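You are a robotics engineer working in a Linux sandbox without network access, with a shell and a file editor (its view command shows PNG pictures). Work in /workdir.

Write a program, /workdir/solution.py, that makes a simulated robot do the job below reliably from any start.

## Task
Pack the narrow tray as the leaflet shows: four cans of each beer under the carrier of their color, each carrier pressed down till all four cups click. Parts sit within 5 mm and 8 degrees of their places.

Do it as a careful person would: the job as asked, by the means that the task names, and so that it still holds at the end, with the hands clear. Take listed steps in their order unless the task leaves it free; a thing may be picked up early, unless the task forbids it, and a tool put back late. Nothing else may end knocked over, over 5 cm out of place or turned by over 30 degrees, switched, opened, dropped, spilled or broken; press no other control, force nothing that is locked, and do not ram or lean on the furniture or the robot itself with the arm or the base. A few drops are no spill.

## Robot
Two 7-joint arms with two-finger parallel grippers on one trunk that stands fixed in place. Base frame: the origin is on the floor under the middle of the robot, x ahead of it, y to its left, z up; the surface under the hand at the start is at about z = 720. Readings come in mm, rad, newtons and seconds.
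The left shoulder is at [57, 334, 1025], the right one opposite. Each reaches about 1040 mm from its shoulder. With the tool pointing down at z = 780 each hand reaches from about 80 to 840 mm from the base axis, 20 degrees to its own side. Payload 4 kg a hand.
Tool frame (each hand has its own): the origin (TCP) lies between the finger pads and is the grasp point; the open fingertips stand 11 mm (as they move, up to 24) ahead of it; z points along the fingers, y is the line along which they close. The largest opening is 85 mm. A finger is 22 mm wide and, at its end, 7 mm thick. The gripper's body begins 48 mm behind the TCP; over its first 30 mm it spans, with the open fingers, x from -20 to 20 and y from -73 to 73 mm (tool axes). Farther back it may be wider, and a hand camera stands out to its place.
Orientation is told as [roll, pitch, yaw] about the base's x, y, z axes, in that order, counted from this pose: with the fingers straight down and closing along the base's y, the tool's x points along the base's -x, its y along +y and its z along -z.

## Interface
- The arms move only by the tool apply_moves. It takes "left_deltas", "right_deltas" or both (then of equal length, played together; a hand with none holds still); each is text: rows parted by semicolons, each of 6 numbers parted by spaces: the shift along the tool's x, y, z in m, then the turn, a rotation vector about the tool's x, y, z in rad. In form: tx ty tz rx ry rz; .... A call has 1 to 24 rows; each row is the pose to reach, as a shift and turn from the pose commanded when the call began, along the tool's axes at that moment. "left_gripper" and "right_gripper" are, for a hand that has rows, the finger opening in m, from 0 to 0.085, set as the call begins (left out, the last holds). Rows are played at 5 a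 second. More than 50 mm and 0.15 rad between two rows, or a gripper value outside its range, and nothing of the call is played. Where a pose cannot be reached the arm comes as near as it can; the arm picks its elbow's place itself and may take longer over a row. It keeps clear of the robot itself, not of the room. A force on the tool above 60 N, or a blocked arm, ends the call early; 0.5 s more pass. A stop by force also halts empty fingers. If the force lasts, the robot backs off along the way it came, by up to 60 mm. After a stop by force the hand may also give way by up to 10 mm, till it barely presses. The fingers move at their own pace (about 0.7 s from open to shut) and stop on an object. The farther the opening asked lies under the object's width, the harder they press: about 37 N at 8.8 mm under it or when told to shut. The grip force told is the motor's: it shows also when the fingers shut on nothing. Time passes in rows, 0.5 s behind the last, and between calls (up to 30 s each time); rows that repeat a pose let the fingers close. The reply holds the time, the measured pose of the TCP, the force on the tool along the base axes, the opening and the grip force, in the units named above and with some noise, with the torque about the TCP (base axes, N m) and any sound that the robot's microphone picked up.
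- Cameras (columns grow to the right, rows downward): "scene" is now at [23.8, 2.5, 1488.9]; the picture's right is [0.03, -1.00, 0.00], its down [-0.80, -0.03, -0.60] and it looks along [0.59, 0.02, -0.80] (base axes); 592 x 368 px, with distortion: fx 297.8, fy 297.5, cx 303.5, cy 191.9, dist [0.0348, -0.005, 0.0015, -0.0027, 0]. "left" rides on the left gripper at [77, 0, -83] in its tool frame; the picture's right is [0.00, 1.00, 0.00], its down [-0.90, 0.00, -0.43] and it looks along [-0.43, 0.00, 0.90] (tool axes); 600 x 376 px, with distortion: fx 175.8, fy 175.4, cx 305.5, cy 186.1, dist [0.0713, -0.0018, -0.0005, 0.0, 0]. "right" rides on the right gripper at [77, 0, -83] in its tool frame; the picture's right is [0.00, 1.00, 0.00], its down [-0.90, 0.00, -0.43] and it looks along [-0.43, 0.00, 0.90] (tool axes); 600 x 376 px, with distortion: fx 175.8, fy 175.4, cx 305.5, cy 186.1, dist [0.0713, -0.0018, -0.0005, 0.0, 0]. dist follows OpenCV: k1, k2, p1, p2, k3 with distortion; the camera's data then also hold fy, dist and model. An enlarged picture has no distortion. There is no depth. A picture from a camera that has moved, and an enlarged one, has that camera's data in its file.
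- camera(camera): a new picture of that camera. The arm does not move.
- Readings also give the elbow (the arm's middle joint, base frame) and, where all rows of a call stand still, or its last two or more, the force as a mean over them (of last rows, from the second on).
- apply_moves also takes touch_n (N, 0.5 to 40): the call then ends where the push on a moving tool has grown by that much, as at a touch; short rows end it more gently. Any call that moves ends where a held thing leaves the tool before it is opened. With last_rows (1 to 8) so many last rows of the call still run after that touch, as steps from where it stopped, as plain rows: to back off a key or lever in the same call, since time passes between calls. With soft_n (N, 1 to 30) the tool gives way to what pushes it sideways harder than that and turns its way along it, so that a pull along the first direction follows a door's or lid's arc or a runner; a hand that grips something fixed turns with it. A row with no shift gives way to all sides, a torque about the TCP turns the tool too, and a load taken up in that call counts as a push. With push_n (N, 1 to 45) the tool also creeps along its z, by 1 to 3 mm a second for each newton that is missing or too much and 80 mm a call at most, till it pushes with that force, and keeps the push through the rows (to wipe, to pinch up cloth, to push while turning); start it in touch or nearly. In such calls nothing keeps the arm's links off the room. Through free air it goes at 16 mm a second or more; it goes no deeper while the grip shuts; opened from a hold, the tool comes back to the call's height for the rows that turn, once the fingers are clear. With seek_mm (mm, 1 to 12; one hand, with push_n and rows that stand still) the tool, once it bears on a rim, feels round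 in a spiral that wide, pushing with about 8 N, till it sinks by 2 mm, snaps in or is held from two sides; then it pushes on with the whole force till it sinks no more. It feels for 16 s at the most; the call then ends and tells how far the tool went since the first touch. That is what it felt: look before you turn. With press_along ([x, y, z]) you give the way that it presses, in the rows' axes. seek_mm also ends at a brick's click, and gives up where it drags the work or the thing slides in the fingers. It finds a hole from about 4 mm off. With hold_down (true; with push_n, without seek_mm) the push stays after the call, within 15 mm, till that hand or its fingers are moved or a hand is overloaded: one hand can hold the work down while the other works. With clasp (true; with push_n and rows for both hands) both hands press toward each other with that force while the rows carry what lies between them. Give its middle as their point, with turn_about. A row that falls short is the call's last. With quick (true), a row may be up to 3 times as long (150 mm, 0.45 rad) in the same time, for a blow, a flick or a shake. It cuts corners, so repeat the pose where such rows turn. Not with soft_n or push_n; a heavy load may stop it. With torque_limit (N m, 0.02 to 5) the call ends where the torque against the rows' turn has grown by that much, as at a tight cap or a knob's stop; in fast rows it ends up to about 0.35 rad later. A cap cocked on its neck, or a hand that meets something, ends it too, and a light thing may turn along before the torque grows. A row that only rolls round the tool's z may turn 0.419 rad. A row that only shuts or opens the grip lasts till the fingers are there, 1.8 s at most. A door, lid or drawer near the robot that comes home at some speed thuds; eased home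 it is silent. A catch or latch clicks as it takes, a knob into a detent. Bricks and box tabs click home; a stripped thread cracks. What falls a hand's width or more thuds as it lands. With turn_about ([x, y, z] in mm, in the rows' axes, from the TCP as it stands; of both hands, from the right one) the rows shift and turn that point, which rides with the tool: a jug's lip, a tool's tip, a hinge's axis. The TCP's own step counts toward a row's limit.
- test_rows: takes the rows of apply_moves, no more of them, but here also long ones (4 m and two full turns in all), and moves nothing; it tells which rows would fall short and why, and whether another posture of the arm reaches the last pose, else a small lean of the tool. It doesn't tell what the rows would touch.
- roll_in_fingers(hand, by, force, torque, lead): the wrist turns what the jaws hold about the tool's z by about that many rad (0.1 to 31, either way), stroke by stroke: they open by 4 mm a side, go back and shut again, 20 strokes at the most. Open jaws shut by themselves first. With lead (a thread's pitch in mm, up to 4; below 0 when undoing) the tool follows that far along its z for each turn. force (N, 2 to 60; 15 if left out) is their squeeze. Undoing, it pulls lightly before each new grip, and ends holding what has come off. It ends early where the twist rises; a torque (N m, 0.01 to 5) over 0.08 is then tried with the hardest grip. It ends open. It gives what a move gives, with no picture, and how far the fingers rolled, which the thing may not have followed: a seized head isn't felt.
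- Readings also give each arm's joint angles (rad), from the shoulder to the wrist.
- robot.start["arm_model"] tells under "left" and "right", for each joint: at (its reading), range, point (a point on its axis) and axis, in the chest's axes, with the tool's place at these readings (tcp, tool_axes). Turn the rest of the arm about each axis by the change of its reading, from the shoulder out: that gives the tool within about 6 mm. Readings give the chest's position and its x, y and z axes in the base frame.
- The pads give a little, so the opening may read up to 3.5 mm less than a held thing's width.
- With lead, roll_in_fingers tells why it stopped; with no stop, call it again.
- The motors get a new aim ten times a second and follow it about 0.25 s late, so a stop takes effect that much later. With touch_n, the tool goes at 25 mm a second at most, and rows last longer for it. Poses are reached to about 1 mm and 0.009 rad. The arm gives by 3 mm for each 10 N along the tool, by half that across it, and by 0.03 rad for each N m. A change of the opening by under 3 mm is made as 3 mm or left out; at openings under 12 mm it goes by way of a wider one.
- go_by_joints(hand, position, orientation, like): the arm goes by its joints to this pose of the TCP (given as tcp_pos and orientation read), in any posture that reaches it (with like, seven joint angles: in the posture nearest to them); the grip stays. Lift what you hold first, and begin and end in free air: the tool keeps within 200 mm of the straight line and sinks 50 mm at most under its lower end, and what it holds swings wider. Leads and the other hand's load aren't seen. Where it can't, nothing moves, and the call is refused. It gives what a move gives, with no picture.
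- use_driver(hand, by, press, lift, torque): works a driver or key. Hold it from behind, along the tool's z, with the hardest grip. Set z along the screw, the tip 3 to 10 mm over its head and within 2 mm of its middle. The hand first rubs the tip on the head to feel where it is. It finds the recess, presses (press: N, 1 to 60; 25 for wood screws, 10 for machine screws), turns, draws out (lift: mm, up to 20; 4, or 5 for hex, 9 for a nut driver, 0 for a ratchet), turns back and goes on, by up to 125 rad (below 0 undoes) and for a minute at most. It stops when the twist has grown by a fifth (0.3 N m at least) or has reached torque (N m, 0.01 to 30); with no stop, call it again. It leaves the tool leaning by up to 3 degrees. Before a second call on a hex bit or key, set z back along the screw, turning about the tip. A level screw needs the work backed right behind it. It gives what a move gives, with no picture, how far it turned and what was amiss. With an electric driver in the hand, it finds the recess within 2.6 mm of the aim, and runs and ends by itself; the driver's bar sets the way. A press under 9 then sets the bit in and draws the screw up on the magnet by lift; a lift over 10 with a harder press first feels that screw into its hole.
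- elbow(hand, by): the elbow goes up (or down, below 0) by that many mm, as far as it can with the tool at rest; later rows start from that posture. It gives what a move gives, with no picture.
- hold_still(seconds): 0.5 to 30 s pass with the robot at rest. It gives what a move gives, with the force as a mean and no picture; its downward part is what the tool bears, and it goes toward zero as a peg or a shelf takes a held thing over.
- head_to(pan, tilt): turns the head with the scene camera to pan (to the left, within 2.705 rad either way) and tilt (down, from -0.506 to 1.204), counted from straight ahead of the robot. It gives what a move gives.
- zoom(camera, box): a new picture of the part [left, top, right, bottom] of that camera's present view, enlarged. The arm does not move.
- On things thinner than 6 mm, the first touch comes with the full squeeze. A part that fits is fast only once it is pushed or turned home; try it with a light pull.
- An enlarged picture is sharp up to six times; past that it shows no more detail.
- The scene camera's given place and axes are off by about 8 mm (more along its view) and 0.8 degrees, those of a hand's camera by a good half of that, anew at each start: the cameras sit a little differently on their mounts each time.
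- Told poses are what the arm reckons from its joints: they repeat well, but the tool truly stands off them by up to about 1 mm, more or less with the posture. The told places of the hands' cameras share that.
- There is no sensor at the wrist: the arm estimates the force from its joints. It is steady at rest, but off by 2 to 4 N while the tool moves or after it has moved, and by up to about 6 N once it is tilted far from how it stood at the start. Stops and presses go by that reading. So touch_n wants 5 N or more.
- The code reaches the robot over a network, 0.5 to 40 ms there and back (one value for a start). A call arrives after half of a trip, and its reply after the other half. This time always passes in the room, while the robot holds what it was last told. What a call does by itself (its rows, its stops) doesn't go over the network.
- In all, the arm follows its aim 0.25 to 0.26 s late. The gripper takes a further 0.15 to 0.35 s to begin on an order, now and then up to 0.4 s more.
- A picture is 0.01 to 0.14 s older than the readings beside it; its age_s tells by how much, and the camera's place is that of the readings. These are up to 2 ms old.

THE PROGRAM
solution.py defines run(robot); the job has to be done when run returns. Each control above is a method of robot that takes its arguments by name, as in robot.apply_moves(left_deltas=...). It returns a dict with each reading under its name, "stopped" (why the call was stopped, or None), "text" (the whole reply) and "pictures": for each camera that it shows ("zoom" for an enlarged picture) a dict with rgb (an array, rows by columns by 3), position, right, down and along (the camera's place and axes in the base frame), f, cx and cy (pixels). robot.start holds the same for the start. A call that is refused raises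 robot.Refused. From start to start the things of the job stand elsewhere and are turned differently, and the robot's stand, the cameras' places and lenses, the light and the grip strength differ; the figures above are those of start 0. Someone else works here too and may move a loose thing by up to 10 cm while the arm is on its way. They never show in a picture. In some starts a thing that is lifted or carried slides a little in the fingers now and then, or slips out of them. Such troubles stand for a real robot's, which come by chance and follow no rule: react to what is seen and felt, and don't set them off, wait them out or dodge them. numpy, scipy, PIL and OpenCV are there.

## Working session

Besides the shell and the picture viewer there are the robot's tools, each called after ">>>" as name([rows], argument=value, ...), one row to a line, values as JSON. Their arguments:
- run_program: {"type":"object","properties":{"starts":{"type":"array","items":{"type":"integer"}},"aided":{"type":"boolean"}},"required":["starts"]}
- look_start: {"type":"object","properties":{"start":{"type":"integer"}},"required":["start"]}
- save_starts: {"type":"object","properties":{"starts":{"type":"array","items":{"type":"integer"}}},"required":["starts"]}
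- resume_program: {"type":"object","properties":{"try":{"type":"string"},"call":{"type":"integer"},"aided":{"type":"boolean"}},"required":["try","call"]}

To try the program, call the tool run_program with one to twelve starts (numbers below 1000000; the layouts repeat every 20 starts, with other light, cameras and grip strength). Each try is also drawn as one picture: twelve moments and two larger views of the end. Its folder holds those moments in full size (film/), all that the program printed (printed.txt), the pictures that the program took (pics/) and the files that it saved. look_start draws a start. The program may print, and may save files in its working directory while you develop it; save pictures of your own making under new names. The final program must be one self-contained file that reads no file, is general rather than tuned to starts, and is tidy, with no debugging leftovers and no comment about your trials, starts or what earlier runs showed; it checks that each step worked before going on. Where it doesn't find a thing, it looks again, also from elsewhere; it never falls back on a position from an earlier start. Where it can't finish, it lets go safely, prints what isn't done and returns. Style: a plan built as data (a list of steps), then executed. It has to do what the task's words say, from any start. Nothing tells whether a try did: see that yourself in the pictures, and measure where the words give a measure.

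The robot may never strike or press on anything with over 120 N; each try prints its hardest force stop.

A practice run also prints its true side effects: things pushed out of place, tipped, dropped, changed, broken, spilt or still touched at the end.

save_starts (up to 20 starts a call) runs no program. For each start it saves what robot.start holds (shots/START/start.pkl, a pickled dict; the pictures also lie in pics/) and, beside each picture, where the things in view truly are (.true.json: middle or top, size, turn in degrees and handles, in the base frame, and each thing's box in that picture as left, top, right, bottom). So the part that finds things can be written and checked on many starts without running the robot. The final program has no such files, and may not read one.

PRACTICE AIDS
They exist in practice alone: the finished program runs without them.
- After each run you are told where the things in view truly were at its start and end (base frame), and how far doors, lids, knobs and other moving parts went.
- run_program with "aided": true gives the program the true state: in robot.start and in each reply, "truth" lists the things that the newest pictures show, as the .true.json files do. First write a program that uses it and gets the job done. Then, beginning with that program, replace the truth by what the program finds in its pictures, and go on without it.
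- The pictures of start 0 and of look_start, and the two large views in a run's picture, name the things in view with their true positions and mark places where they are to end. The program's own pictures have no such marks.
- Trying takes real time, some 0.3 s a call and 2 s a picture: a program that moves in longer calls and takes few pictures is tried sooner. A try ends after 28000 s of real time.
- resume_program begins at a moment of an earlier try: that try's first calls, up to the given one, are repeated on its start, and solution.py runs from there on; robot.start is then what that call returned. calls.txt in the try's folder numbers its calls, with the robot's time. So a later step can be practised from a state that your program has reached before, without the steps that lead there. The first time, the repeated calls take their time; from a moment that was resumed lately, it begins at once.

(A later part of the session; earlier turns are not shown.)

```bash
cd /workdir/dev && cat p7_routes.py p8_cans.py p8_lying.py
```

```text
# ---------------------------------------------------------------- routes

LOW_RISE, HIGH_RISE = TRAY_HEIGHT + 14, CAN_HEIGHT + 24
CELL, LEAST_GAP, EASY_GAP = 5.0, 8.0, 28.0


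def can_gaps(points, lids):
    """The gap that a can at each of the points would have to the nearest standing can."""
    if not len(lids):
        return np.full(points.shape[:-1], 100.0)
    return norm(points[..., None, :2] - np.asarray(lids)[:, :2]).min(-1) - 2 * CAN_RADIUS


def distances(path):
    return np.r_[0, np.cumsum(norm(np.diff(path, axis=0)))]


def along(path, lengths):
    return np.stack([np.interp(lengths, distances(path), axis) for axis in path.T], -1)


class Routes:
    """The ways from one place to all others for a can that is carried low, between the standing
    cans and mostly over level ground, so that it lands on its foot if it slips."""

    def __init__(self, place, start, others):
        self.start, self.others = start[:2], others
        low, high = place.bounds(start)
        self.low = self.start - np.ceil((self.start - low) / CELL) * CELL
        self.cells = level_grid(self.low, high + CELL, CELL, 0.0)[..., :2]
        gaps = can_gaps(self.cells, others)
        uneven = (np.abs(place.tray.outside(self.cells, TRAY_INSIDE + 2)) < CAN_RADIUS) \
            | (place.rack.outside(self.cells, RACK_SIZE) < CAN_RADIUS)
        tolls = 1 + 3 * uneven + 6 * place.near_leaflet(self.cells + (28, 0))
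        tolls = tolls + 8 * np.clip(1 - gaps / EASY_GAP, 0, 1) ** 2 + 40 * np.clip(1 - gaps / LEAST_GAP, 0, 2)
        tolls[(gaps < -5) | place.near_leaflet(self.cells, start)] = np.inf
        index, links = np.arange(tolls.size).reshape(tolls.shape), []
        for i, j in ((0, 1), (1, 0), (1, 1), (1, -1), (1, 2), (1, -2), (2, 1), (2, -1)):
            here = index[:len(index) - i, max(-j, 0):index.shape[1] - max(j, 0)].ravel()
            there = here + i * index.shape[1] + j
            links.append(np.c_[(tolls.flat[here] + tolls.flat[there]) / 2 * math.hypot(i, j) * CELL, here, there])
        links = np.concatenate(links)
        weights, here, there = links[np.isfinite(links[:, 0])].T
        graph = sparse.csr_matrix((weights, (here.astype(int), there.astype(int))), (tolls.size,) * 2)
        self.costs, self.sources = dijkstra(graph, False, self.index(start), True)

    def index(self, point):
        cell = np.rint((point[:2] - self.low) / CELL).astype(int)
        return np.ravel_multi_index(cell, self.cells.shape[:2], mode="clip")

    def cost(self, goal):
        return self.costs[self.index(goal)]

    def path(self, goal):
        """The way to a goal as points in the plane, or None if there is no room for one."""
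        trail = [self.index(goal)]
        if not np.isfinite(self.costs[trail[0]]):
            return None
        while self.sources[trail[-1]] >= 0:
            trail.append(self.sources[trail[-1]])
        path = self.cells.reshape(-1, 2)[trail[::-1]]
        lengths = np.arange(0, distances(path)[-1] + 1, 3.0)
        path = ndimage.gaussian_filter1d(along(path, lengths), 2, axis=0, mode="nearest")
        path = path[(norm(path - self.start) > 20) & (norm(path - goal[:2]) > 20)]
        if can_gaps(path, self.others).min(initial=100) < LEAST_GAP:
            return None
        return np.r_[[self.start], path, [goal[:2]]]

# ---------------------------------------------------------------- moving cans

WIDE_OPEN, JUST_OPEN, CAN_GRIP = 85.0, 73.0, 54.0
DETOUR_COST, HIGH_COST = 8.0, 30.0


@dataclass
class Transfer:
    """A way to take a can along `path`, raised by `rise`, to where its lid is at `target`."""
    cost: float
    hand: Hand
    can: Lid
    target: np.ndarray
    pick: Pose
    drop: Pose
    path: np.ndarray
    rise: float

    def poses(self, lengths, lid_on_tool):
        """The hand's poses after so many mm of the path; the wrist turns evenly on the way."""
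        hand, poses = self.hand, []
        ends = self.pick.yaw - hand.heading(self.can.centre), self.drop.yaw - hand.heading(self.target)
        turns = np.interp(lengths, (0, distances(self.path)[-1] + 1e-6), ends)
        for lid, turn in zip(lifted(along(self.path, lengths), self.can.centre[2] + self.rise), turns):
            pose = Pose(lid, hand.heading(lid) + turn, self.pick.tilt)
            poses.append(pose.shifted(*-pose.axes @ lid_on_tool))
        return poses

    def sketch(self):
        return self.poses(np.linspace(0, distances(self.path)[-1], 8), (self.can.centre - self.pick.place) @ self.pick.axes)


@dataclass
class HeldCan:
    """`lid` and the upward `axis` are in the tool's axes; `home` is the pose in which it was taken."""
    can: Lid
    lid: np.ndarray
    axis: np.ndarray
    home: Pose
    first_drop: float = 0.0
    slide: float = 0.0

    @property
    def foot(self):
        return self.lid - (CAN_HEIGHT + self.slide) * self.axis


def cheapest(plans):
    return sorted(plans, key=lambda plan: plan.cost)


def least_cost(plans):
    return plans[0].cost if plans else 2 * HIGH_COST


def charged(plans, cost):
    return [replace(plan, cost=plan.cost + cost) for plan in plans]


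def best_pose(hand, lid, others, hold, opening, wanted_room, yaws):
    """The best way to have the fingers round the can under `lid`, as (cost, pose), or None. `hold`
    is the tool's tilt and how far the TCP lies below the lid and behind the can's axis."""
    tilt, depth, behind = hold
    outline, options = gripper_outline(opening), []
    others = [other for other in others if norm(other - lid) < 200]
    for yaw in yaws:
        pose = Pose(lid - lifted(behind * unit(yaw), depth), yaw, tilt)
        slack = min(hand.slack(pose), hand.slack(pose.shifted(z=LOW_RISE)))
        gap = room(pose.place + outline @ pose.axes.T, others) if slack > 0 else 0
        if gap > 2:
            options.append((max(0, 25 - slack) / 10 + 6 * max(0, 1 - gap / wanted_room)
                            + 0.3 * abs(yaw - hand.heading(lid) - 0.2 * hand.side), pose))
    return min(options, key=lambda option: option[0], default=None)


def roomiest_spot(place, target, others):
    """The spot near a target where a can goes down clear of other cans and of the tray's walls."""
    if not place.in_tray(target):
        return target[:2]
    spots = target[:2] + trial_grid((5, 0.25), (5, 0.25))
    gaps = np.minimum(can_gaps(spots, others), -place.tray.outside(spots, TRAY_INSIDE - CAN_RADIUS))
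    return spots[(np.minimum(gaps, 3.0) - 0.1 * norm(spots - target[:2])).argmax()]


def plan_transfers(place, can, target, others):
    """Each hand's best ways, one for each tilt, to take a can to the target past the other lids."""
    if can_gaps(target, others) < -3.5:
        return []
    spot, routes = roomiest_spot(place, target, others), Routes(place, can.centre, others)
    path, rise, toll = routes.path(spot), LOW_RISE, routes.cost(spot) / 500
    if path is None:
        path, rise, toll = np.array([can.centre[:2], spot]), HIGH_RISE, HIGH_COST
    yaws, plans = place.tray.yaw + np.radians(np.arange(-180, 181, 7.5)), []
    pick_room, drop_room = (finger_room(place, lid, others) for lid in (can.centre, target))
    for hand in place.hands:
        for tilt in np.radians([0, 8, 14, 20, 25]):
            options = []
            for depth, aside in ((18, 0), (18, 3), (18, -3), (15, 0), (15, 3), (12, 0), (12, 3)):
                hold = tilt, depth, 7 * math.tan(tilt) + aside
                drop = best_pose(hand, target, others, hold, *drop_room, yaws)
                pick = drop and best_pose(hand, can.centre, others, hold, *pick_room, yaws)
                if pick:
                    cost = toll + pick[0] + drop[0] + 6 * tilt + (18 - depth) / 2 + abs(aside) / 3
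                    options.append(Transfer(cost, hand, can, target, pick[1], drop[1], path, rise))
            plans += [plan for plan in cheapest(options)[:1] if min(map(hand.slack, plan.sketch())) > 0]
    return cheapest(plans)


def finger_room(place, lid, others):
    """How wide the fingers are opened round a can, and the gap that they should keep from others."""
    return (JUST_OPEN, 4.0) if place.in_tray(lid) or can_gaps(lid, others) < 20 else (WIDE_OPEN, 10.0)


def spare_spots(place, others):
    """Places for a lid where a can may stand on the bare table with room all round."""
    low, high = place.bounds()
    spots = level_grid(low + 15, high - 15, 15.0, place.lid_level).reshape(-1, 3)
    return spots[(can_gaps(spots, others) > 30) & ~place.near_leaflet(spots)
                 & (place.tray.outside(spots, TRAY_INSIDE) > CAN_RADIUS + 25)
                 & (place.rack.outside(spots, RACK_SIZE) > CAN_RADIUS + 15)]


def spread(spots, costs, count, spacing=60.0):
    """The cheapest few spots that lie well apart."""
    chosen = []
    for spot in spots[np.argsort(costs)][:np.isfinite(costs).sum()]:
        if len(chosen) < count and all(norm(spot - other) > spacing for other in chosen):
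            chosen.append(spot)
    return chosen


def plan_aside(place, can, keep_free):
    """Ways to stand a can on a spare spot close by that is well clear of some points."""
    others = place.lids(without=can)
    spots, routes = spare_spots(place, others), Routes(place, can.centre, others)
    spots = spots[(can_gaps(spots, keep_free) > LEAST_GAP + 12) & (norm(spots - can.centre) > 15)]
    return cheapest(plan for spot in spread(spots, np.array([routes.cost(spot) for spot in spots]), 3)
                    for plan in plan_transfers(place, can, spot, others))


def plan_clearings(place, can, target, movable):
    """Ways to stand another can aside so that this one has a low way to the target."""
    plans = []
    for blocker in movable:
        others = [lid for lid in place.lids(without=can) if lid is not blocker.centre]
        near = blocker is not can and min(norm(blocker.centre - can.centre), norm(blocker.centre - target)) < 250
        onward = plan_transfers(place, can, target, others) if near else []
        if least_cost(onward) < HIGH_COST:
            way = along(onward[0].path, np.linspace(0, distances(onward[0].path)[-1], 60))
            plans += charged(plan_aside(place, blocker, way), onward[0].cost + DETOUR_COST)
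    return plans


def plan_relays(place, can, target):
    """Ways to stand a can nearer to the target, for the other hand to take it on from there."""
    others, plans = place.lids(without=can), []
    spots = spare_spots(place, others)
    for spot in spread(spots, norm(spots - target) + 0.5 * norm(spots - can.centre), 5):
        onward = plan_transfers(place, replace(can, centre=spot), target, others)
        if onward and norm(spot - can.centre) > 40:
            plans += charged(plan_transfers(place, can, spot, others), onward[0].cost + DETOUR_COST)
    return plans


def plan_column(place, cans, targets, movable):
    """Ways to put one of the cans at one of a column's targets; each is also charged with the best
    way that it leaves for the other can and target."""
    options = []
    for can in cans:
        for target in targets:
            later = 0
            if len(cans) > 1 and len(targets) > 1:
                second, last = cans[can is cans[0]], targets[target is targets[0]]
                others = [lid for lid in place.lids(without=can) if lid is not second.centre] + [target]
                later = least_cost(plan_transfers(place, second, last, others))
            options.append((can, target, later, plan_transfers(place, can, target, place.lids(without=can))))
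    plans = [plan for _, _, later, ways in options for plan in charged(ways, later)]
    if min(least_cost(ways) for *_, ways in options) > 2 * DETOUR_COST:
        for can, target, later, _ in options:
            plans += charged(plan_clearings(place, can, target, movable) + plan_relays(place, can, target), later)
    return cheapest(plans)


def first_in_reach(plans):
    for plan in plans:
        if plan.hand.reaches(plan.pick.shifted(z=75), plan.pick, *plan.sketch(), plan.drop):
            debug("plan", plan.hand.name, plan.can.colour, plan.can.centre[:2], plan.target[:2], "cost %.1f yaws %.0f %.0f tilt %.0f rise %.0f" % (plan.cost, math.degrees(plan.pick.yaw), math.degrees(plan.drop.yaw), math.degrees(plan.pick.tilt), plan.rise), plan.can.centre - plan.pick.place, "t", plan.hand.reply["time_s"])
            return plan
        debug("not in reach", plan.hand.name, np.degrees([plan.pick.yaw, plan.drop.yaw, plan.pick.tilt]))
    raise Setback("no way is found to move the can")


def seen_drop(hand):
    """How far the held can's lid is seen below where it was taken to be."""
    expected = hand.to_base(hand.load.lid)
    drop = lid_drop(hand.look(around([expected, expected - 12 * UP], 42)), expected)
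    if drop is None:
        raise Setback("the can isn't seen in the fingers")
    return drop


def expect_known(place, seen):
    if any(min(norm(lid.centre - np.array(place.lids()))) > 10 for lid in seen):
        debug("unexpected", [l.centre for l in seen])
        raise Setback("the cans don't stand as they did")


def pick_can(place, plan):
    """Closes the fingers on a can, having seen that it and its neighbours still stand as surveyed."""
    hand, known = plan.hand, plan.can.centre
    hand.move(plan.pick.shifted(z=75), opening=finger_room(place, known, place.lids(without=plan.can))[0])
    seen = find_lids(hand.look(around(known, 100)), known[:2] - 130, known[:2] + 130, known[2], 0.6)
    expect_known(place, [lid for lid in seen if lid.share > 0.8])
    lid = next((lid.centre for lid in seen if norm(lid.centre - known) < 8), None)
    if lid is None:
        raise Setback("the can isn't where it was")
    pose = plan.pick.shifted(*(lid - known))
    hand.move(pose.shifted(z=40))
    if hand.feel(pose, 8.0):
        raise Setback("the fingers met something on the way down to the can")
    hand.centre(pose.axes.T @ (lid - pose.place), lid, within=0.8)
    between_pads = np.array([1.0, 0.0, 1.0])
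    hand.load = HeldCan(plan.can, hand.to_tool(lid) * between_pads, hand.measured()[1][2] * between_pads, hand.aim)
    if abs(hand.grip(CAN_GRIP) - 2 * CAN_RADIUS) > 4:
        raise Setback("the fingers didn't close on the can")
    hand.load.first_drop = seen_drop(hand)
    debug(" picked", lid - known, hand.load.first_drop, hand.reading("grip_width"), hand.reading("grasp_force"))
    if abs(hand.load.first_drop) > 3:
        raise Setback("the can doesn't sit well in the fingers")


def carry_can(place, plan):
    """Lifts the held can and takes it along its path, the slower the less room there is."""
    hand, others = plan.hand, place.lids(without=plan.can)
    beside = around(lifted(plan.path, place.lid_level), 110).reshape(-1, 3)
    expect_known(place, find_lids(place.overlook(beside), beside.min(0)[:2], beside.max(0)[:2], place.lid_level))
    lengths, total = [0.0], distances(plan.path)[-1]
    while lengths[-1] < total:
        gap = can_gaps(along(plan.path, lengths[-1] + np.arange(0, 30, 5)), others).min()
        lengths.append(min(total, lengths[-1] + (25.0 if plan.rise == HIGH_RISE else np.clip(gap, 7, 25))))
    poses = plan.poses(lengths, hand.load.lid)
    poses = [pose.shifted(*-hand.bias * length / max(total, 1)) for pose, length in zip(poses, lengths)]
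    top = hand.aim.shifted(z=plan.rise)
    hand.move(top, top, *poses[1:], step=26.0)
    hand.load.slide = seen_drop(hand) - hand.load.first_drop


def lower_can(hand, z, force=8.0, step=10.0):
    """Lowers the held can's foot to a height; tells whether it touched something before."""
    return hand.feel(hand.aim.shifted(z=z - hand.to_base(hand.load.foot)[2]), force, step)


def descend(hand, spot, levels, floor):
    """Lowers the held can over a spot, level by level, until it hangs just above the floor."""
    for level in [*levels, floor + 4]:
        hand.centre(hand.load.foot, spot)
        if level < hand.to_base(hand.load.foot)[2] - 2 and lower_can(hand, level):
            height = hand.to_base(hand.load.foot)[2] - floor
            hand.load.slide = seen_drop(hand) - hand.load.first_drop
            debug(" touched at", height, "slide", hand.load.slide, hand.reading("contact_force"))
            if hand.to_base(hand.load.foot)[2] > floor + 3:
                raise Setback("the can met something on the way down")
            hand.move(hand.aim.shifted(z=4))
            return


def set_can_down(place, plan):
    """Stands the held can at its target, lets go and draws the fingers up."""
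    hand, tray, others = plan.hand, place.tray, place.lids(without=plan.can)
    floor = plan.target[2] - CAN_HEIGHT
    if place.in_tray(plan.target):
        seen, share = fit_tray(place.overlook(place.tray_outline()), tray, others + [hand.to_base(hand.load.lid)],
                               place.in_tray_axes(place.packed(without=plan.can)))
        debug(" over slot", seen.to_base(tray.to_own(plan.target)) - plan.target[:2], share, "slide", hand.load.slide)
        if share < 0.5 or norm(seen.to_base(tray.to_own(plan.target)) - plan.target[:2]) > 2.5:
            raise Setback("the tray doesn't lie as it did")
    descend(hand, plan.path[-1] - hand.bias, [place.lid_level + 2, tray.centre[2] + 6], floor)
    hand.centre(hand.load.foot, plan.target[:2] - hand.bias)
    touched = lower_can(hand, floor - 7, 6.0, 1.5)
    debug(" set", touched, hand.to_base(hand.load.foot) - plan.target + CAN_HEIGHT * UP, hand.bias, hand.reading("contact_force"))
    if not touched:
        raise Setback("the can didn't reach the floor")
    hand.load = None
    hand.grip(finger_room(place, plan.target, others)[0])
    hand.move(hand.aim.shifted(z=60), step=12.0)


def move_can(place, plans):
    """Carries out the first plan that is in reach, and learns from where the can then stands."""
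    plan = first_in_reach(plans)
    pick_can(place, plan)
    carry_can(place, plan)
    set_can_down(place, plan)
    plan.can.centre = plan.target
    place.survey()
    miss = min((lid[:2] - plan.target[:2] for lid in place.lids()), key=norm)
    if norm(miss) < 4 and place.in_tray(plan.target):
        plan.hand.bias = np.clip(plan.hand.bias + 0.5 * miss, -2, 2)


def put_can_aside(place, hand):
    """Stands the held can down where it was taken or, by a way over all others, on a spare spot."""
    load, yaws = hand.load, np.radians(np.arange(-180, 181, 7.5))
    if norm((hand.aim.place - load.home.place)[:2]) < 3:
        hand.feel(load.home.shifted(z=-3), 6.0)
        return
    others, offset = place.lids(without=load.can), load.home.axes @ load.lid
    hold = load.home.tilt, offset[2], offset[:2] @ unit(load.home.yaw)
    spots = spare_spots(place, others)
    for spot in spread(spots, norm(spots - load.home.place), 6):
        option = best_pose(hand, spot, others, hold, WIDE_OPEN, 10.0, yaws)
        way = option and [hand.aim.at(option[1].place[2] + HIGH_RISE), option[1].shifted(z=HIGH_RISE)]
        if option and hand.reaches(*way, option[1]):
            hand.move(*way, step=25.0)
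            if hand.feel(option[1].shifted(z=-8), 6.0) and hand.aim.place[2] < option[1].place[2] + 20:
                return
    raise Setback("there is no spot to stand the can on")


def column_is_packed(place, column):
    return all(place.seated(column, row) for row in (0, 1))


def pack_column(place, column):
    """Makes one move toward having two cans of the right beer in a column of the tray."""
    settled = [place.seated(earlier, row) for earlier in range(column + 1) for row in (0, 1)]
    movable = [can for can in place.cans if not any(can is other for other in settled)]
    targets = [place.slot(column, row) for row in (0, 1) if not place.seated(column, row)]
    cans = sorted((can for can in movable if can.colour == BEERS[column // 2]),
                  key=lambda can: (not place.in_tray(can.centre), -can.centre[1]))
    if not cans:
        raise Setback(f"no {BEERS[column // 2]} can is seen standing")
    move_can(place, plan_column(place, cans[:1 if place.in_tray(cans[0].centre) else len(targets)], targets, movable))

def stand_can_up(place):
    raise Setback("a can isn't seen standing")
```

```bash
cd /workdir/runs && for d in 029_* 031_*; do echo $d; grep -h -E "Setback|thud" $d/printed.txt | cut -c1-200 | uniq -c | head -8; done; sed -n 60,100p 031_start64/calls.txt | cut -c1-260
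```

```text
029_start40
      1 Setback while trying to lay the orange carrier on its cans: the orange carrier doesn't lie square on its cans
      5 Setback while trying to lay the orange carrier on its cans: the orange carrier isn't seen
029_start41
      1 Setback while trying to lay the white carrier on its cans: the tray isn't seen
      6 Setback while trying to look the table over: the tray isn't seen
029_start42
      1 Setback while trying to lay the white carrier on its cans: the tray isn't seen
      6 Setback while trying to look the table over: the tray isn't seen
029_start43
      1 Setback while trying to stand two blue cans in column 3 of the tray: the left hand was stopped: stopped in row 9 (left hand): the held thing left the tool; the commanded pose is now the measured one
      1 Setback while trying to stand two white cans in column 6 of the tray: the right hand was stopped: stopped in row 9 (right hand): the held thing left the tool; the commanded pose is now the measured on
      1 Setback while trying to lay the white carrier on its cans: the tray isn't seen
      6 Setback while trying to look the table over: the tray isn't seen
029_start44
      1 Setback while trying to lay the white carrier on its cans: the tray isn't seen
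      6 Setback while trying to look the table over: the tray isn't seen
029_start45
      1 Setback while trying to lay the white carrier on its cans: the tray isn't seen
      6 Setback while trying to look the table over: the tray isn't seen
029_start46
      1 Setback while trying to lay the blue carrier on its cans: the tray isn't seen
      6 Setback while trying to look the table over: the tray isn't seen
029_start47
      1 Setback while trying to stand two white cans in column 6 of the tray: the right hand was stopped: stopped in row 8 (right hand): the held thing left the tool; the commanded pose is now the measured on
      1 Setback while trying to lay the white carrier on its cans: the tray isn't seen
      6 Setback while trying to look the table over: the tray isn't seen
031_start60
      1 Setback while trying to stand two white cans in column 6 of the tray: the right hand was stopped: stopped in row 6 (right hand): the held thing left the tool; the commanded pose is now the measured on
031_start61
031_start62
031_start63
031_start64
      1   REPLY t=99.2 heard: thud | stopped in row 8 (left hand): the held thing left the tool; the commanded pose is now the measured one
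      1 Setback while trying to stand two orange cans in column 1 of the tray: the left hand was stopped: stopped in row 8 (left hand): the held thing left the tool; the commanded pose is now the measured one
      6 Setback while trying to have all twelve cans standing: a can isn't seen standing
031_start65
031_start66
      1 Setback while trying to stand two orange cans in column 2 of the tray: the right hand was stopped: stopped in row 4 (right hand): the held thing left the tool; the commanded pose is now the measured o
031_start67
      1 Setback while trying to stand two blue cans in column 4 of the tray: the right hand was stopped: stopped in row 5 (right hand): the held thing left the tool; the commanded pose is now the measured one
60 55.8 s zoom
61 56.1 s zoom
62 56.3 s zoom
63 61.2 s test_rows
64 64.0 s apply_moves
65 64.0 s zoom
66 65.2 s apply_moves
67 67.3 s apply_moves
68 69.2 s apply_moves
69 69.3 s zoom
70 69.3 s zoom
71 72.2 s apply_moves
72 72.3 s zoom
73 72.3 s zoom
74 73.3 s apply_moves
75 74.2 s apply_moves
76 77.0 s apply_moves
77 78.0 s apply_moves
78 79.8 s apply_moves
79 81.8 s apply_moves
80 83.5 s apply_moves
81 84.5 s apply_moves
82 84.5 s test_rows
83 87.4 s apply_moves
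84 87.4 s zoom
85 87.7 s zoom
86 88.0 s zoom
87 88.6 s test_rows
88 91.7 s apply_moves
89 91.7 s zoom
90 92.7 s apply_moves
91 94.9 s apply_moves
92 96.8 s apply_moves
93 96.8 s zoom
94 96.9 s zoom
95 99.2 s apply_moves
96 101.1 s apply_moves
97 101.2 s test_rows
98 103.7 s apply_moves
99 103.7 s zoom
100 104.2 s zoom
```

```bash
cd /workdir/dev && cat p4_carrier.py p9_carriers.py
```

```text
# ---------------------------------------------------------------- carriers

@dataclass
class Carrier:
    """`centre` lies in the plane of the cups' tops; the last of the `axes` points up the grip ring."""
    centre: np.ndarray
    axes: np.ndarray
    share: float = 0.0
    colour: str = ""

    @property
    def yaw(self):
        return bearing(self.axes[:2, 0] + [self.axes[1, 1], -self.axes[0, 1]])

    @property
    def lean(self):
        return math.acos(min(self.axes[2, 2], 1.0))

    def to_base(self, points):
        return self.centre + points @ self.axes.T

    def nudged(self, shift=0.0, turn=0.0):
        return replace(self, centre=self.centre + shift, axes=Rotation.from_rotvec(turn + 0 * UP).as_matrix() @ self.axes)


def level_carrier(centre, yaw):
    return Carrier(np.array(centre, float), np.eye(3)).nudged(turn=yaw * UP)


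def carrier_edges(view, carrier):
    """The outline of the four cups, the bore of the grip ring and, from close by, the shaded side of
    the disc on each cup. The parameters are shifts along x, y and the line of sight, and three turns."""
    ways, parts = lifted(unit(np.linspace(0, 2 * math.pi, 72, endpoint=False)), 0.0), []
    eye = (view.place - carrier.centre) @ carrier.axes
    for corner in lifted(CORNERS, 0.0):
        normals = ways[ways @ corner / norm(corner) > -0.35]
        slope = ((eye - corner - normals * CUP_RADIUS) * normals).sum(1, keepdims=True) / max(eye[2], 1.0)
        skirt = SKIRT_RADIUS + SKIRT_DEPTH * slope > CUP_RADIUS + CUP_SHOULDER * slope
        parts.append((corner + np.where(skirt, normals * SKIRT_RADIUS - SKIRT_DEPTH * UP,
                                        normals * CUP_RADIUS - CUP_SHOULDER * UP), normals, np.zeros(len(normals))))
        facing = ways[(ways @ (eye - corner) > 0.3 * eye[2]) & (norm(eye) < 300)]
        parts.append((corner + facing * DISC_RADIUS, facing, np.ones(len(facing))))
    parts.append((ways * RING_BORE + RING_HEIGHT * UP, ways, 1.0 * (ways @ eye < 0)))
    own, normals, signs = (np.concatenate(part) for part in zip(*parts))
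    points = carrier.to_base(own)
    rays = points - view.place

    def apparent(motion):
        return motion[..., :2] - motion[..., 2:] * rays[:, :2] / rays[:, 2:]

    normals = turned(apparent(np.cross(UP, normals) @ carrier.axes.T), -math.pi / 2)
    normals /= norm(normals)[:, None]
    motions = [*np.eye(3)[:2], (view.place - carrier.centre) / 70]
    motions += [np.cross(axis, points - carrier.centre) / 50 for axis in np.eye(3)]
    design = np.stack([(apparent(motion) * normals).sum(1) for motion in motions], 1)
    return Edges(points, normals, signs, design, np.ones(len(points), bool))


def fit_carrier(view, guess, lids=(), search=4.0):
    """The carrier near `guess`, or None."""
    carrier, blur, step = guess, max(0.6, 0.9 * view.grain(guess.centre)), max(1.0, search / 5)
    coarse = trial_grid((search, step), (search, step), (3, 1.5), (0, 1), (0, 1), (search, step))
    for trials in (coarse, *[trial_grid(*[(size, size)] * 6) for size in (2.0, 1.5, 1.0)], np.zeros((1, 6))):
        edges = carrier_edges(view, carrier)
        edges.visible = view.sees(edges.points, lids)
        change, found = match_edges(view, edges, trials, blur, 0.015)
        carrier = carrier.nudged([*change[:2], 0] + (view.place - carrier.centre) * change[2] / 70, change[3:] / 50)
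        carrier.share = found.sum() / max(edges.visible.sum(), 80)
        if carrier.share < 0.25 or carrier.lean > 0.9:
            return None
    tops = carrier.to_base(lifted(CORNERS[:, None] * np.array([[0.8], [1.0], [1.3]]), 0.0))
    names = [colour_name(np.median(view.colours(cup), 0), 0.31) for cup in tops if view.sees(cup, lids).sum() > 1]
    carrier.colour = max(BEERS, key=names.count)
    return carrier if carrier.share > 0.58 and names.count(carrier.colour) > 0.7 * len(names) else None


def best_carrier(view, guesses, lids, search):
    """The best fit from any of the guesses, or None; a good one ends the search."""
    best = None
    for guess in guesses:
        carrier = fit_carrier(view, guess, lids, search)
        if carrier and (not best or carrier.share > best.share):
            best = carrier
        if best and best.share > 0.75:
            break
    return best


def find_carriers(view, low, high, z, lids, leans=(0.0,)):
    """All carriers that the view shows within a box of the table, with their cups near height z and
    leaning by about one of the angles."""
    step = 1.5
    grid = level_grid(low, high, step, z)
    valid = view.sees(grid.reshape(-1, 3), lids).reshape(grid.shape[:2]).astype(np.float32)
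    votes = circle_votes(view.colours(grid), valid, step, (27.0, 32.0))
    votes = ndimage.gaussian_filter(ndimage.maximum_filter(votes, 3), 1.0)
    middle, padded = lifted((np.array(low) + high) / 2, z), np.pad(votes, 60)
    poses = [level_carrier(middle, yaw).nudged(turn=lifted(lean * unit(way), 0.0))
             for lean in leans for way in np.arange(8 if lean else 1) * math.pi / 4
             for yaw in np.radians(np.arange(-45, 45, 4.5))]
    best, which = np.zeros(votes.shape), np.zeros(votes.shape, int)
    for index, pose in enumerate(poses):
        cells = np.rint((view.at_height(pose.to_base(lifted(CORNERS, 0.0)), z) - middle)[:, :2] / step).astype(int) + 60
        score = np.mean([padded[i:i + votes.shape[0], j:j + votes.shape[1]] for i, j in cells], 0)
        best, which = np.maximum(best, score), np.where(score > best, index, which)
    fits = [fit_carrier(view, replace(poses[which[at]], centre=grid[at]), lids, 6.0) for at in peaks(best, 21, 0.13, 10)]
    return [carrier for carrier in fits if carrier]

# ---------------------------------------------------------------- putting the carriers on

RING_OPEN, RING_GRIP = 54.0, 24.0
CARRIER_CLEARANCE = RING_HEIGHT + SKIRT_DEPTH + 12


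@dataclass
class HeldCarrier:
    """`centre` and `axes` are in the tool's axes; `home` is the pose in which it was taken."""
    centre: np.ndarray
    axes: np.ndarray
    home: Pose


def tip_pose(point, opening, yaw, tilt, ground=UP):
    """The pose with the fingertips' middle over a point and their lowest edge in the plane through it
    that has the normal `ground`."""
    pose = Pose(point, yaw, tilt)
    across = np.abs(ground @ pose.axes[:, :2]) @ [11, opening / 2 + 7]
    return pose.shifted(*ground * across - pose.axes[:, 2] * fingertip(opening))


def ring_pose(carrier, yaw, tilt):
    """The pose in which the fingers hold a carrier's ring, tilted so far from the ring's axis."""
    normal = carrier.axes[:, 2]
    slope = math.atan2(-normal[:2] @ unit(yaw), normal[2])
    return tip_pose(carrier.centre + 1.5 * normal, 2 * RING_RADIUS, yaw, tilt + slope, normal)


def easiest_way(place, poses_for, opening, ground=UP):
    """The hand, and the poses that `poses_for(yaw, tilt)` gives, that lie best in reach and clear of
    the cans, the fingers closing along a plane with the normal `ground`."""
    outline, options = gripper_outline(opening), []
    for hand, yaw, tilt in itertools.product(place.hands, np.radians(np.arange(-150, 151, 7.5)), np.radians([0, 8, 15, 22])):
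        poses = poses_for(yaw, tilt)
        slack = min(map(hand.slack, poses))
        gap = min(room(pose.place + outline @ pose.axes.T, place.lids()) for pose in poses[:2]) if slack > 0 else 0
        if gap > 2:
            askew = max(0, abs(ground @ poses[0].axes[:, 1]) - 0.03)
            options.append((max(0, 50 - slack) / 10 + 10 * tilt + 0.5 * abs(yaw) + max(0, 20 - gap) / 5 + 60 * askew, hand, poses))
    for _, hand, poses in sorted(options, key=lambda option: option[0])[:12]:
        if hand.reaches(*poses):
            return hand, poses
    raise Setback("the carrier is out of reach")


def carrier_seat(place, group):
    """Where a carrier fits best on its four cans."""
    lids = [place.seated(2 * group + column, row).centre for column, row in ((0, 0), (0, 1), (1, 1), (1, 0))]
    frame = fitted_frame(CORNERS, lids, lids[0][2] + CUP_OVER_LID)
    return level_carrier(frame.centre, frame.yaw)


def turn_onto(seat, carrier):
    return wrapped(seat.yaw - carrier.yaw, math.pi / 2)


def carrier_of(place, group):
    return next((carrier for carrier in place.carriers if carrier.colour == BEERS[group]), None)


def carrier_is_laid(place, group):
    carrier, seat = carrier_of(place, group), carrier_seat(place, group)
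    return place.snaps[group] > 0 or bool(carrier) and carrier.lean < 0.05 and abs(turn_onto(seat, carrier)) < 0.05 \
        and norm(place.head.at_height(carrier.centre, seat.centre[2]) - seat.centre) < 3.8


def sight_carrier(place, hand, known):
    """The carrier as the hand's camera sees it from close by."""
    view = hand.look(around(known.centre, 90))
    guesses = [known.nudged(shift * (view.place - known.centre)) for shift in (0, 0.06, -0.06)]
    carrier = best_carrier(view, guesses, place.lids(), 7.0)
    if not carrier:
        raise Setback("the carrier isn't where it was")
    debug(" sighted", carrier.centre - known.centre, math.degrees(carrier.yaw - known.yaw), math.degrees(carrier.lean), carrier.share)
    return carrier


def note_held_carrier(hand, carrier):
    hand.load.centre, hand.load.axes = hand.to_tool(carrier.centre), hand.measured()[1].T @ carrier.axes


def sight_held_carrier(hand):
    """How the carrier sits in the fingers now; it may have turned or slid there."""
    axes = hand.measured()[1]
    known = Carrier(hand.to_base(hand.load.centre), axes @ hand.load.axes)
    changes = sorted(trial_grid((0.36, 0.18), (0.3, 0.15), (4, 4)), key=lambda change: norm(change * [1, 1, 0.02]))
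    guesses = [known.nudged(slide * axes[:, 2], turn * UP + pitch * axes[:, 1]) for turn, pitch, slide in changes]
    carrier = best_carrier(hand.look(around(known.centre, 90)), guesses, (), 5.0)
    if not carrier:
        raise Setback("the carrier isn't seen in the fingers")
    debug(" held", carrier.centre - known.centre, math.degrees(carrier.yaw - known.yaw), np.degrees(carrier.axes[:2, 2]), carrier.share)
    note_held_carrier(hand, carrier)
    return carrier


def pick_carrier(place, group):
    """Takes a carrier by its ring; gives the hand and the poses that bring it over its cans. They cross
    the pack's edge by the shortest way, since a carrier that slips there would tumble."""
    known, seat = carrier_of(place, group), carrier_seat(place, group)
    if not known:
        raise Setback(f"the {BEERS[group]} carrier isn't seen")
    crossing = np.clip(place.tray.to_own(known.centre), -2 * PITCH, 2 * PITCH) * (0, 1)

    def poses_for(yaw, tilt):
        pick, drop = ring_pose(known, yaw, tilt), ring_pose(seat, yaw + turn_onto(seat, known), tilt)
        top = max(drop.place[2] + CARRIER_CLEARANCE, pick.place[2] + 20) + 65 * math.sin(known.lean)
        over = drop.at(top)
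        return [pick.shifted(*80 * known.axes[:, 2]), pick, pick.at(top),
                over.shifted(*place.tray.to_base(crossing) - seat.centre[:2]), over, drop]

    hand, (hover, pick, top, *onward, drop) = easiest_way(place, poses_for, RING_OPEN, known.axes[:, 2])
    debug("lay", hand.name, BEERS[group], known.centre, seat.centre, np.degrees([pick.yaw, drop.yaw, pick.tilt]), "t", hand.reply["time_s"])
    hand.move(hover.at(max(hover.place[2], place.lid_level + 90)), hover, opening=RING_OPEN)
    carrier = sight_carrier(place, hand, known)
    pick = ring_pose(carrier, pick.yaw, drop.tilt)
    hand.move(pick.shifted(*22 * carrier.axes[:, 2]))
    if hand.feel(pick, 8.0, 4.0) and hand.aim.place[2] > pick.place[2] + 4:
        raise Setback("the fingers met something on the way down to the ring")
    hand.load = HeldCarrier(np.zeros(3), np.eye(3), hand.aim)
    note_held_carrier(hand, carrier)
    if abs(hand.grip(RING_GRIP) - 2 * RING_RADIUS) > 3:
        raise Setback("the fingers didn't close on the ring")
    return hand, [hand.aim.at(top.place[2])] * 2 + onward


def square_carrier(hand, seat):
    """Holds the carrier level and square, a little above its seat."""
    for _ in range(3):
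        carrier = sight_held_carrier(hand)
        normal, turn = carrier.axes[:, 2], turn_onto(seat, carrier)
        pitch = math.atan2(normal[:2] @ unit(hand.aim.yaw), normal[2])
        pose = Pose(seat.centre + lifted(-hand.bias, 16.0), hand.aim.yaw + turn, hand.aim.tilt + pitch)
        pose = pose.shifted(*-pose.axes @ hand.load.centre)
        hand.move(pose.at(hand.aim.place[2]), pose, step=12.0)
        if math.hypot(turn, pitch) < 0.03:
            break
    hand.centre(hand.load.centre, seat.centre[:2] - hand.bias)


def lay_carrier(place, group):
    """Lays a carrier on its four cans; where it catches on their rims, it is squared anew."""
    (hand, way), seat = pick_carrier(place, group), carrier_seat(place, group)
    hand.move(*way, step=48.0)
    for tries_left in (2, 1, 0):
        square_carrier(hand, seat)
        touched = hand.feel(hand.aim.shifted(z=-24), 7.0, 2.0)
        height = hand.to_base(hand.load.centre)[2] - seat.centre[2]
        debug(" laid", touched, hand.to_base(hand.load.centre) - seat.centre, hand.bias)
        if touched and (height < 5 or not tries_left):
            break
        hand.move(hand.aim.shifted(z=22 - height))
    else:
        raise Setback("the carrier didn't meet the cans")
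    hand.load = None
    hand.grip(RING_OPEN)
    hand.move(hand.aim.shifted(z=40), step=15.0)
    place.survey()
    if not carrier_is_laid(place, group):
        raise Setback(f"the {BEERS[group]} carrier doesn't lie square on its cans")


def put_carrier_back(hand):
    home = hand.load.home
    if norm(hand.aim.place - home.place) > 3:
        top = max(hand.aim.place[2], home.place[2]) + (30 if norm((hand.aim.place - home.place)[:2]) > 3 else 0)
        hand.move(hand.aim.at(top), home.at(top))
        hand.feel(home.shifted(z=-3), 6.0)


def carrier_is_pressed(place, group):
    return place.snaps[group] >= 4


def press_carrier(place, group):
    """Presses on each cup with the shut fingers, harder if need be, and counts the clicks."""
    seat = carrier_seat(place, group)
    cups = seat.to_base(lifted(CORNERS, 0.0))
    hand, poses = easiest_way(place, lambda yaw, tilt: [tip_pose(cup + 25 * UP, 0, yaw, tilt) for cup in cups], 0.0)
    debug("press", hand.name, BEERS[group], np.degrees([poses[0].yaw, poses[0].tilt]), "t", hand.reply["time_s"])
    hand.move(poses[0].shifted(z=50), opening=0.0)
    hand.snaps = place.snaps[group]
    try:
        for force, above in itertools.product((28.0, 40.0), poses):
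            if force > 28 and hand.snaps >= 4:
                break
            cup = above.shifted(z=-25)
            hand.move(above, cup.shifted(z=14))
            if not hand.feel(cup.shifted(z=-6), 6.0, 2.5) or hand.aim.place[2] > cup.place[2] + 4:
                debug("  cup height", hand.aim.place[2] - cup.place[2])
                raise Setback("a cup doesn't lie on its can")
            first = hand.reading("tcp_pos") - cup.place
            hand.feel(hand.aim.shifted(z=-38), force, 1.6)
            debug("  cup", force, first, hand.reading("tcp_pos") - cup.place, hand.snaps)
            hand.move(above)
    finally:
        place.snaps[group] = hand.snaps
    hand.move(hand.aim.shifted(z=40))
    place.survey()
    if not carrier_is_pressed(place, group):
        raise Setback(f"only {hand.snaps} cups of the {BEERS[group]} carrier have clicked")
```

```bash
cd /workdir/runs/031_start64 && ls pics | sed -n 120,175p | tr '\n' ' '; ls film; cat /workdir/dev/base.py /workdir/dev/res.py /workdir/dev/dbg.py /workdir/dev/lay.py /workdir/mont.py
```

```text
133_zoom.png 134_zoom.json 134_zoom.png 135_zoom.json 135_zoom.png 136_zoom.json 136_zoom.png 137_zoom.json 137_zoom.png 138_zoom.json 138_zoom.png 139_zoom.json 139_zoom.png 140_zoom.json 140_zoom.png 141_zoom.json 141_zoom.png 142_zoom.json 142_zoom.png 143_zoom.json 143_zoom.png 145_zoom.json 145_zoom.png 146_zoom.json 146_zoom.png 147_zoom.json 147_zoom.png 148_zoom.json 148_zoom.png 149_zoom.json 149_zoom.png 150_zoom.json 150_zoom.png 151_zoom.json 151_zoom.png 152_zoom.json 152_zoom.png 153_zoom.json 153_zoom.png 154_zoom.json 154_zoom.png 155_zoom.json 155_zoom.png 156_zoom.json 156_zoom.png 157_zoom.json 157_zoom.png 158_zoom.json 158_zoom.png 159_zoom.json 159_zoom.png 160_zoom.json 160_zoom.png 161_zoom.json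 161_zoom.png 162_zoom.json 00_0s.png
01_9s.png
02_21s.png
03_33s.png
04_52s.png
05_67s.png
06_72s.png
07_84s.png
08_95s.png
09_107s.png
10_118s.png
11_123s.png
import glob,os
_d=os.path.dirname(os.path.abspath('base.py'))
for _f in sorted(glob.glob('/workdir/dev/p[0-9]_*.py')): exec(compile(open(_f).read(),_f,'exec'))
from v0 import load, tile
import time,pickle,json
np.set_printoptions(precision=2,suppress=True,linewidth=200)
def top(v,low,high,step,z): return np.ascontiguousarray(v.colours(level_grid(low,high,step,z)).astype(np.uint8)[::-1,::-1])
def tri(views,pix):
    A=np.zeros((3,3));b=np.zeros(3)
    for v,p in zip(views,pix):
        q=cv2.undistortPoints(np.array([[p]],float),np.array([[v.focal[0],0,v.centre[0]],[0,v.focal[1],v.centre[1]],[0,0,1]]),v.dist).ravel()
        d=v.axes@np.r_[q,1]; d/=norm(d); M=np.eye(3)-np.outer(d,d); A+=M; b+=M@v.place
    return np.linalg.solve(A,b)
def debug(*a): print(*[round(float(x), 3) if isinstance(x, (float, np.floating)) else x for x in a])
class Fake:
    def __init__(s,i=0): s.start=pickle.load(open(f'/workdir/shots/{i}/start.pkl','rb'))

def resumed(robot, start, run_dir):
    import pickle, re
    first = pickle.load(open(f"/workdir/shots/{start}/start.pkl", "rb"))
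    now = robot.start if "left_tcp_pos" in robot.start else robot.hold_still(seconds=0.5)
    robot.start = first
    place = Workplace(robot)
    lines = open(f"/workdir/runs/{run_dir}/printed.txt").read().split("\n")
    table, head, hands = eval([l for l in lines if l.startswith("CAL")][0][4:])
    place.table, place.head_mount = float(table), np.array(head)
    for hand, mount in zip(place.hands, hands):
        hand.mount, hand.reply = np.array(mount), now
        hand.aim = hand.measured_pose()
    place.head = View(robot.camera(camera="scene")["pictures"]["scene"])
    number = lambda l: list(map(float, re.findall(r"-?\d+\.?\d*", l)))
    n = number([l for l in lines if l.startswith("survey tray")][1])
    place.tray = Frame(np.array(n[:3]), math.radians(n[3]))
    n = number([l for l in lines if l.startswith("survey cans")][0])
    place.stands = list(lifted(np.reshape(n[1:], (-1, 2)), place.lid_level))
    o = place.tray_outline()
    place.note_lids(place.cans, place.overlook(o), o.min(0)[:2] - 60, o.max(0)[:2] + 60)
    return place


def debug(*a):
    np.set_printoptions(precision=2, suppress=True, linewidth=200)
    print(*[round(float(x), 3) if isinstance(x, (float, np.floating)) else x for x in a])

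KNOWN = ("time_s", "left", "right", "chest", "head pan")
def debug_reply(reply):
    extra = [l for l in reply["text"].split("\n") if not l.startswith(KNOWN) and "as much as was asked" not in l]
    if extra:
        print("  REPLY t=%.1f" % reply["time_s"], " | ".join(extra))

def debug_end(place):
    if place.tray:
        place.overlook(place.tray_outline())
    place.robot.camera(camera="scene")
RUNS={0:'019_start20',1:'020_start1',2:'019_start22',3:'020_start3',4:'019_start24',5:'020_start5',6:'020_start6',7:'020_start7'}
def layout(i):
    t=open(f'/workdir/runs/{RUNS[i]}/printed.txt').read().split('\n')
    L=eval([l for l in t if l.startswith('LAYOUT')][0][7:]); C=eval([l for l in t if l.startswith('CAL')][0][4:])
    v=View(load(sorted(glob.glob(f'/workdir/runs/{RUNS[i]}/pics/*_scene.png'))[-1]),np.array(C[1]))
    return L,C,v
def cal(run):
    return eval([l for l in open(f'/workdir/runs/{run}/printed.txt') if l.startswith('CAL')][0][4:])
def head_views(run):
    C=cal(run)
    for f in sorted(glob.glob(f'/workdir/runs/{run}/pics/*_zoom.png')):
        if json.load(open(f.replace('.png','.json')))['position'][2]>1400: yield f,View(load(f),np.array(C[1]))
import sys
from PIL import Image
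out=sys.argv[1]; n=int(sys.argv[2]); sc=float(sys.argv[3]); fs=sys.argv[4:]
ims=[Image.open(f).convert('RGB') for f in fs]
ims=[m.resize((int(m.width*sc),int(m.height*sc)),Image.LANCZOS) for m in ims]
w=max(m.width for m in ims);h=max(m.height for m in ims)
W=Image.new('RGB',(w*n,h*((len(ims)+n-1)//n)))
for i,m in enumerate(ims): W.paste(m,((i%n)*w,(i//n)*h))
W.save(out)
```

```bash
cd /workdir/runs/031_start64 && python3 /workdir/mont.py /tmp/m.png 2 1.0 pics/089_zoom.png pics/093_zoom.png pics/094_zoom.png pics/099_zoom.png pics/100_zoom.png pics/181_scene.png
```

```text
Traceback (most recent call last):
  File "/workdir/mont.py", line 4, in <module>
    ims=[Image.open(f).convert('RGB') for f in fs]
         ~~~~~~~~~~^^^
FileNotFoundError: [Errno 2] No such file or directory: 'pics/089_zoom.png'
```

View /tmp/m.png

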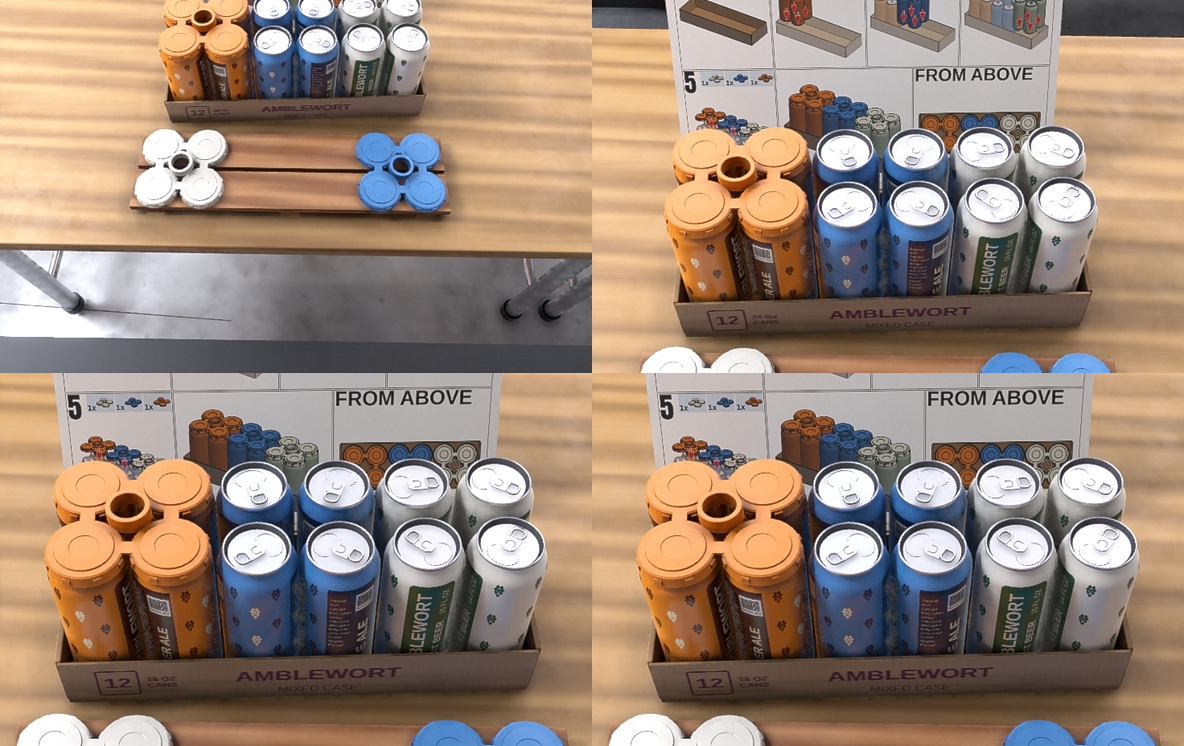

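```bash
cd /workdir/runs/031_start64 && ls pics/*.png | sed -n 30,75p | tr '\n' ' '; cat /workdir/dev/v0.py; grep -n "zoom\|camera" calls.txt | wc -l; ls pics/*.png | wc -l
```

```text
pics/069_zoom.png pics/073_zoom.png pics/078_zoom.png pics/079_zoom.png pics/081_zoom.png pics/082_zoom.png pics/096_zoom.png pics/097_zoom.png pics/098_zoom.png pics/102_zoom.png pics/107_zoom.png pics/108_zoom.png pics/114_zoom.png pics/115_zoom.png pics/116_zoom.png pics/117_zoom.png pics/118_zoom.png pics/119_zoom.png pics/120_zoom.png pics/121_zoom.png pics/122_zoom.png pics/123_zoom.png pics/125_zoom.png pics/126_zoom.png pics/127_zoom.png pics/128_zoom.png pics/129_zoom.png pics/130_zoom.png pics/131_zoom.png pics/132_zoom.png pics/133_zoom.png pics/134_zoom.png pics/135_zoom.png pics/136_zoom.png pics/137_zoom.png pics/138_zoom.png pics/139_zoom.png pics/140_zoom.png pics/141_zoom.png pics/142_zoom.png pics/143_zoom.png pics/145_zoom.png pics/146_zoom.png pics/147_zoom.png pics/148_zoom.png pics/149_zoom.png import numpy as np, cv2, json, glob
from PIL import Image
def load(f):
    d=json.load(open(f.replace('.png','.json'))); d['rgb']=np.array(Image.open(f).convert('RGB')); return d
class Cam:
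    def __init__(s,d):
        s.rgb=d['rgb']; s.p=np.array(d['position'],float); s.R=np.array([d['right'],d['down'],d['along']],float).T
        s.fx=d['f']; s.fy=d.get('fy',d['f']); s.cx=d['cx']; s.cy=d['cy']; s.k=np.array(d.get('dist',[0]*5),float)
    def proj(s,X):
        c=(np.asarray(X,float)-s.p)@s.R; z=np.maximum(c[...,2],1e-3); x=c[...,0]/z; y=c[...,1]/z; r=np.minimum(x*x+y*y,9); k=s.k
        g=1+k[0]*r+k[1]*r*r+k[4]*r**3
        return np.stack([s.fx*(x*g+2*k[2]*x*y+k[3]*(r+2*x*x))+s.cx, s.fy*(y*g+k[2]*(r+2*y*y)+2*k[3]*x*y)+s.cy],-1)
    def rect(s,z,x0,x1,y0,y1,res):
        xs=np.arange(x1,x0,-res); ys=np.arange(y1,y0,-res); X,Y=np.meshgrid(xs,ys,indexing='ij')
        uv=s.proj(np.stack([X,Y,np.full_like(X,z)],-1)).astype(np.float32)
        return cv2.remap(s.rgb,uv[...,0],uv[...,1],cv2.INTER_CUBIC)
def tile(ims,n,out='/tmp/m.png'):
    w=max(m.shape[1] for m in ims)+2;h=max(m.shape[0] for m in ims)+2
    W=np.zeros((h*((len(ims)+n-1)//n),w*n,3),np.uint8)
    for i,m in enumerate(ims):
        if m.ndim==2: m=np.dstack([m]*3)
        W[(i//n)*h:(i//n)*h+m.shape[0],(i%n)*w:(i%n)*w+m.shape[1]]=m
    Image.fromarray(W).save(out)
103
106
```

```bash
cd /workdir/runs/031_start64 && python3 /workdir/mont.py /tmp/m.png 2 1.0 pics/102_zoom.png pics/107_zoom.png pics/108_zoom.png pics/114_zoom.png pics/115_zoom.png pics/121_zoom.png pics/122_zoom.png pics/181_scene.png
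```

```text
(no output)
```

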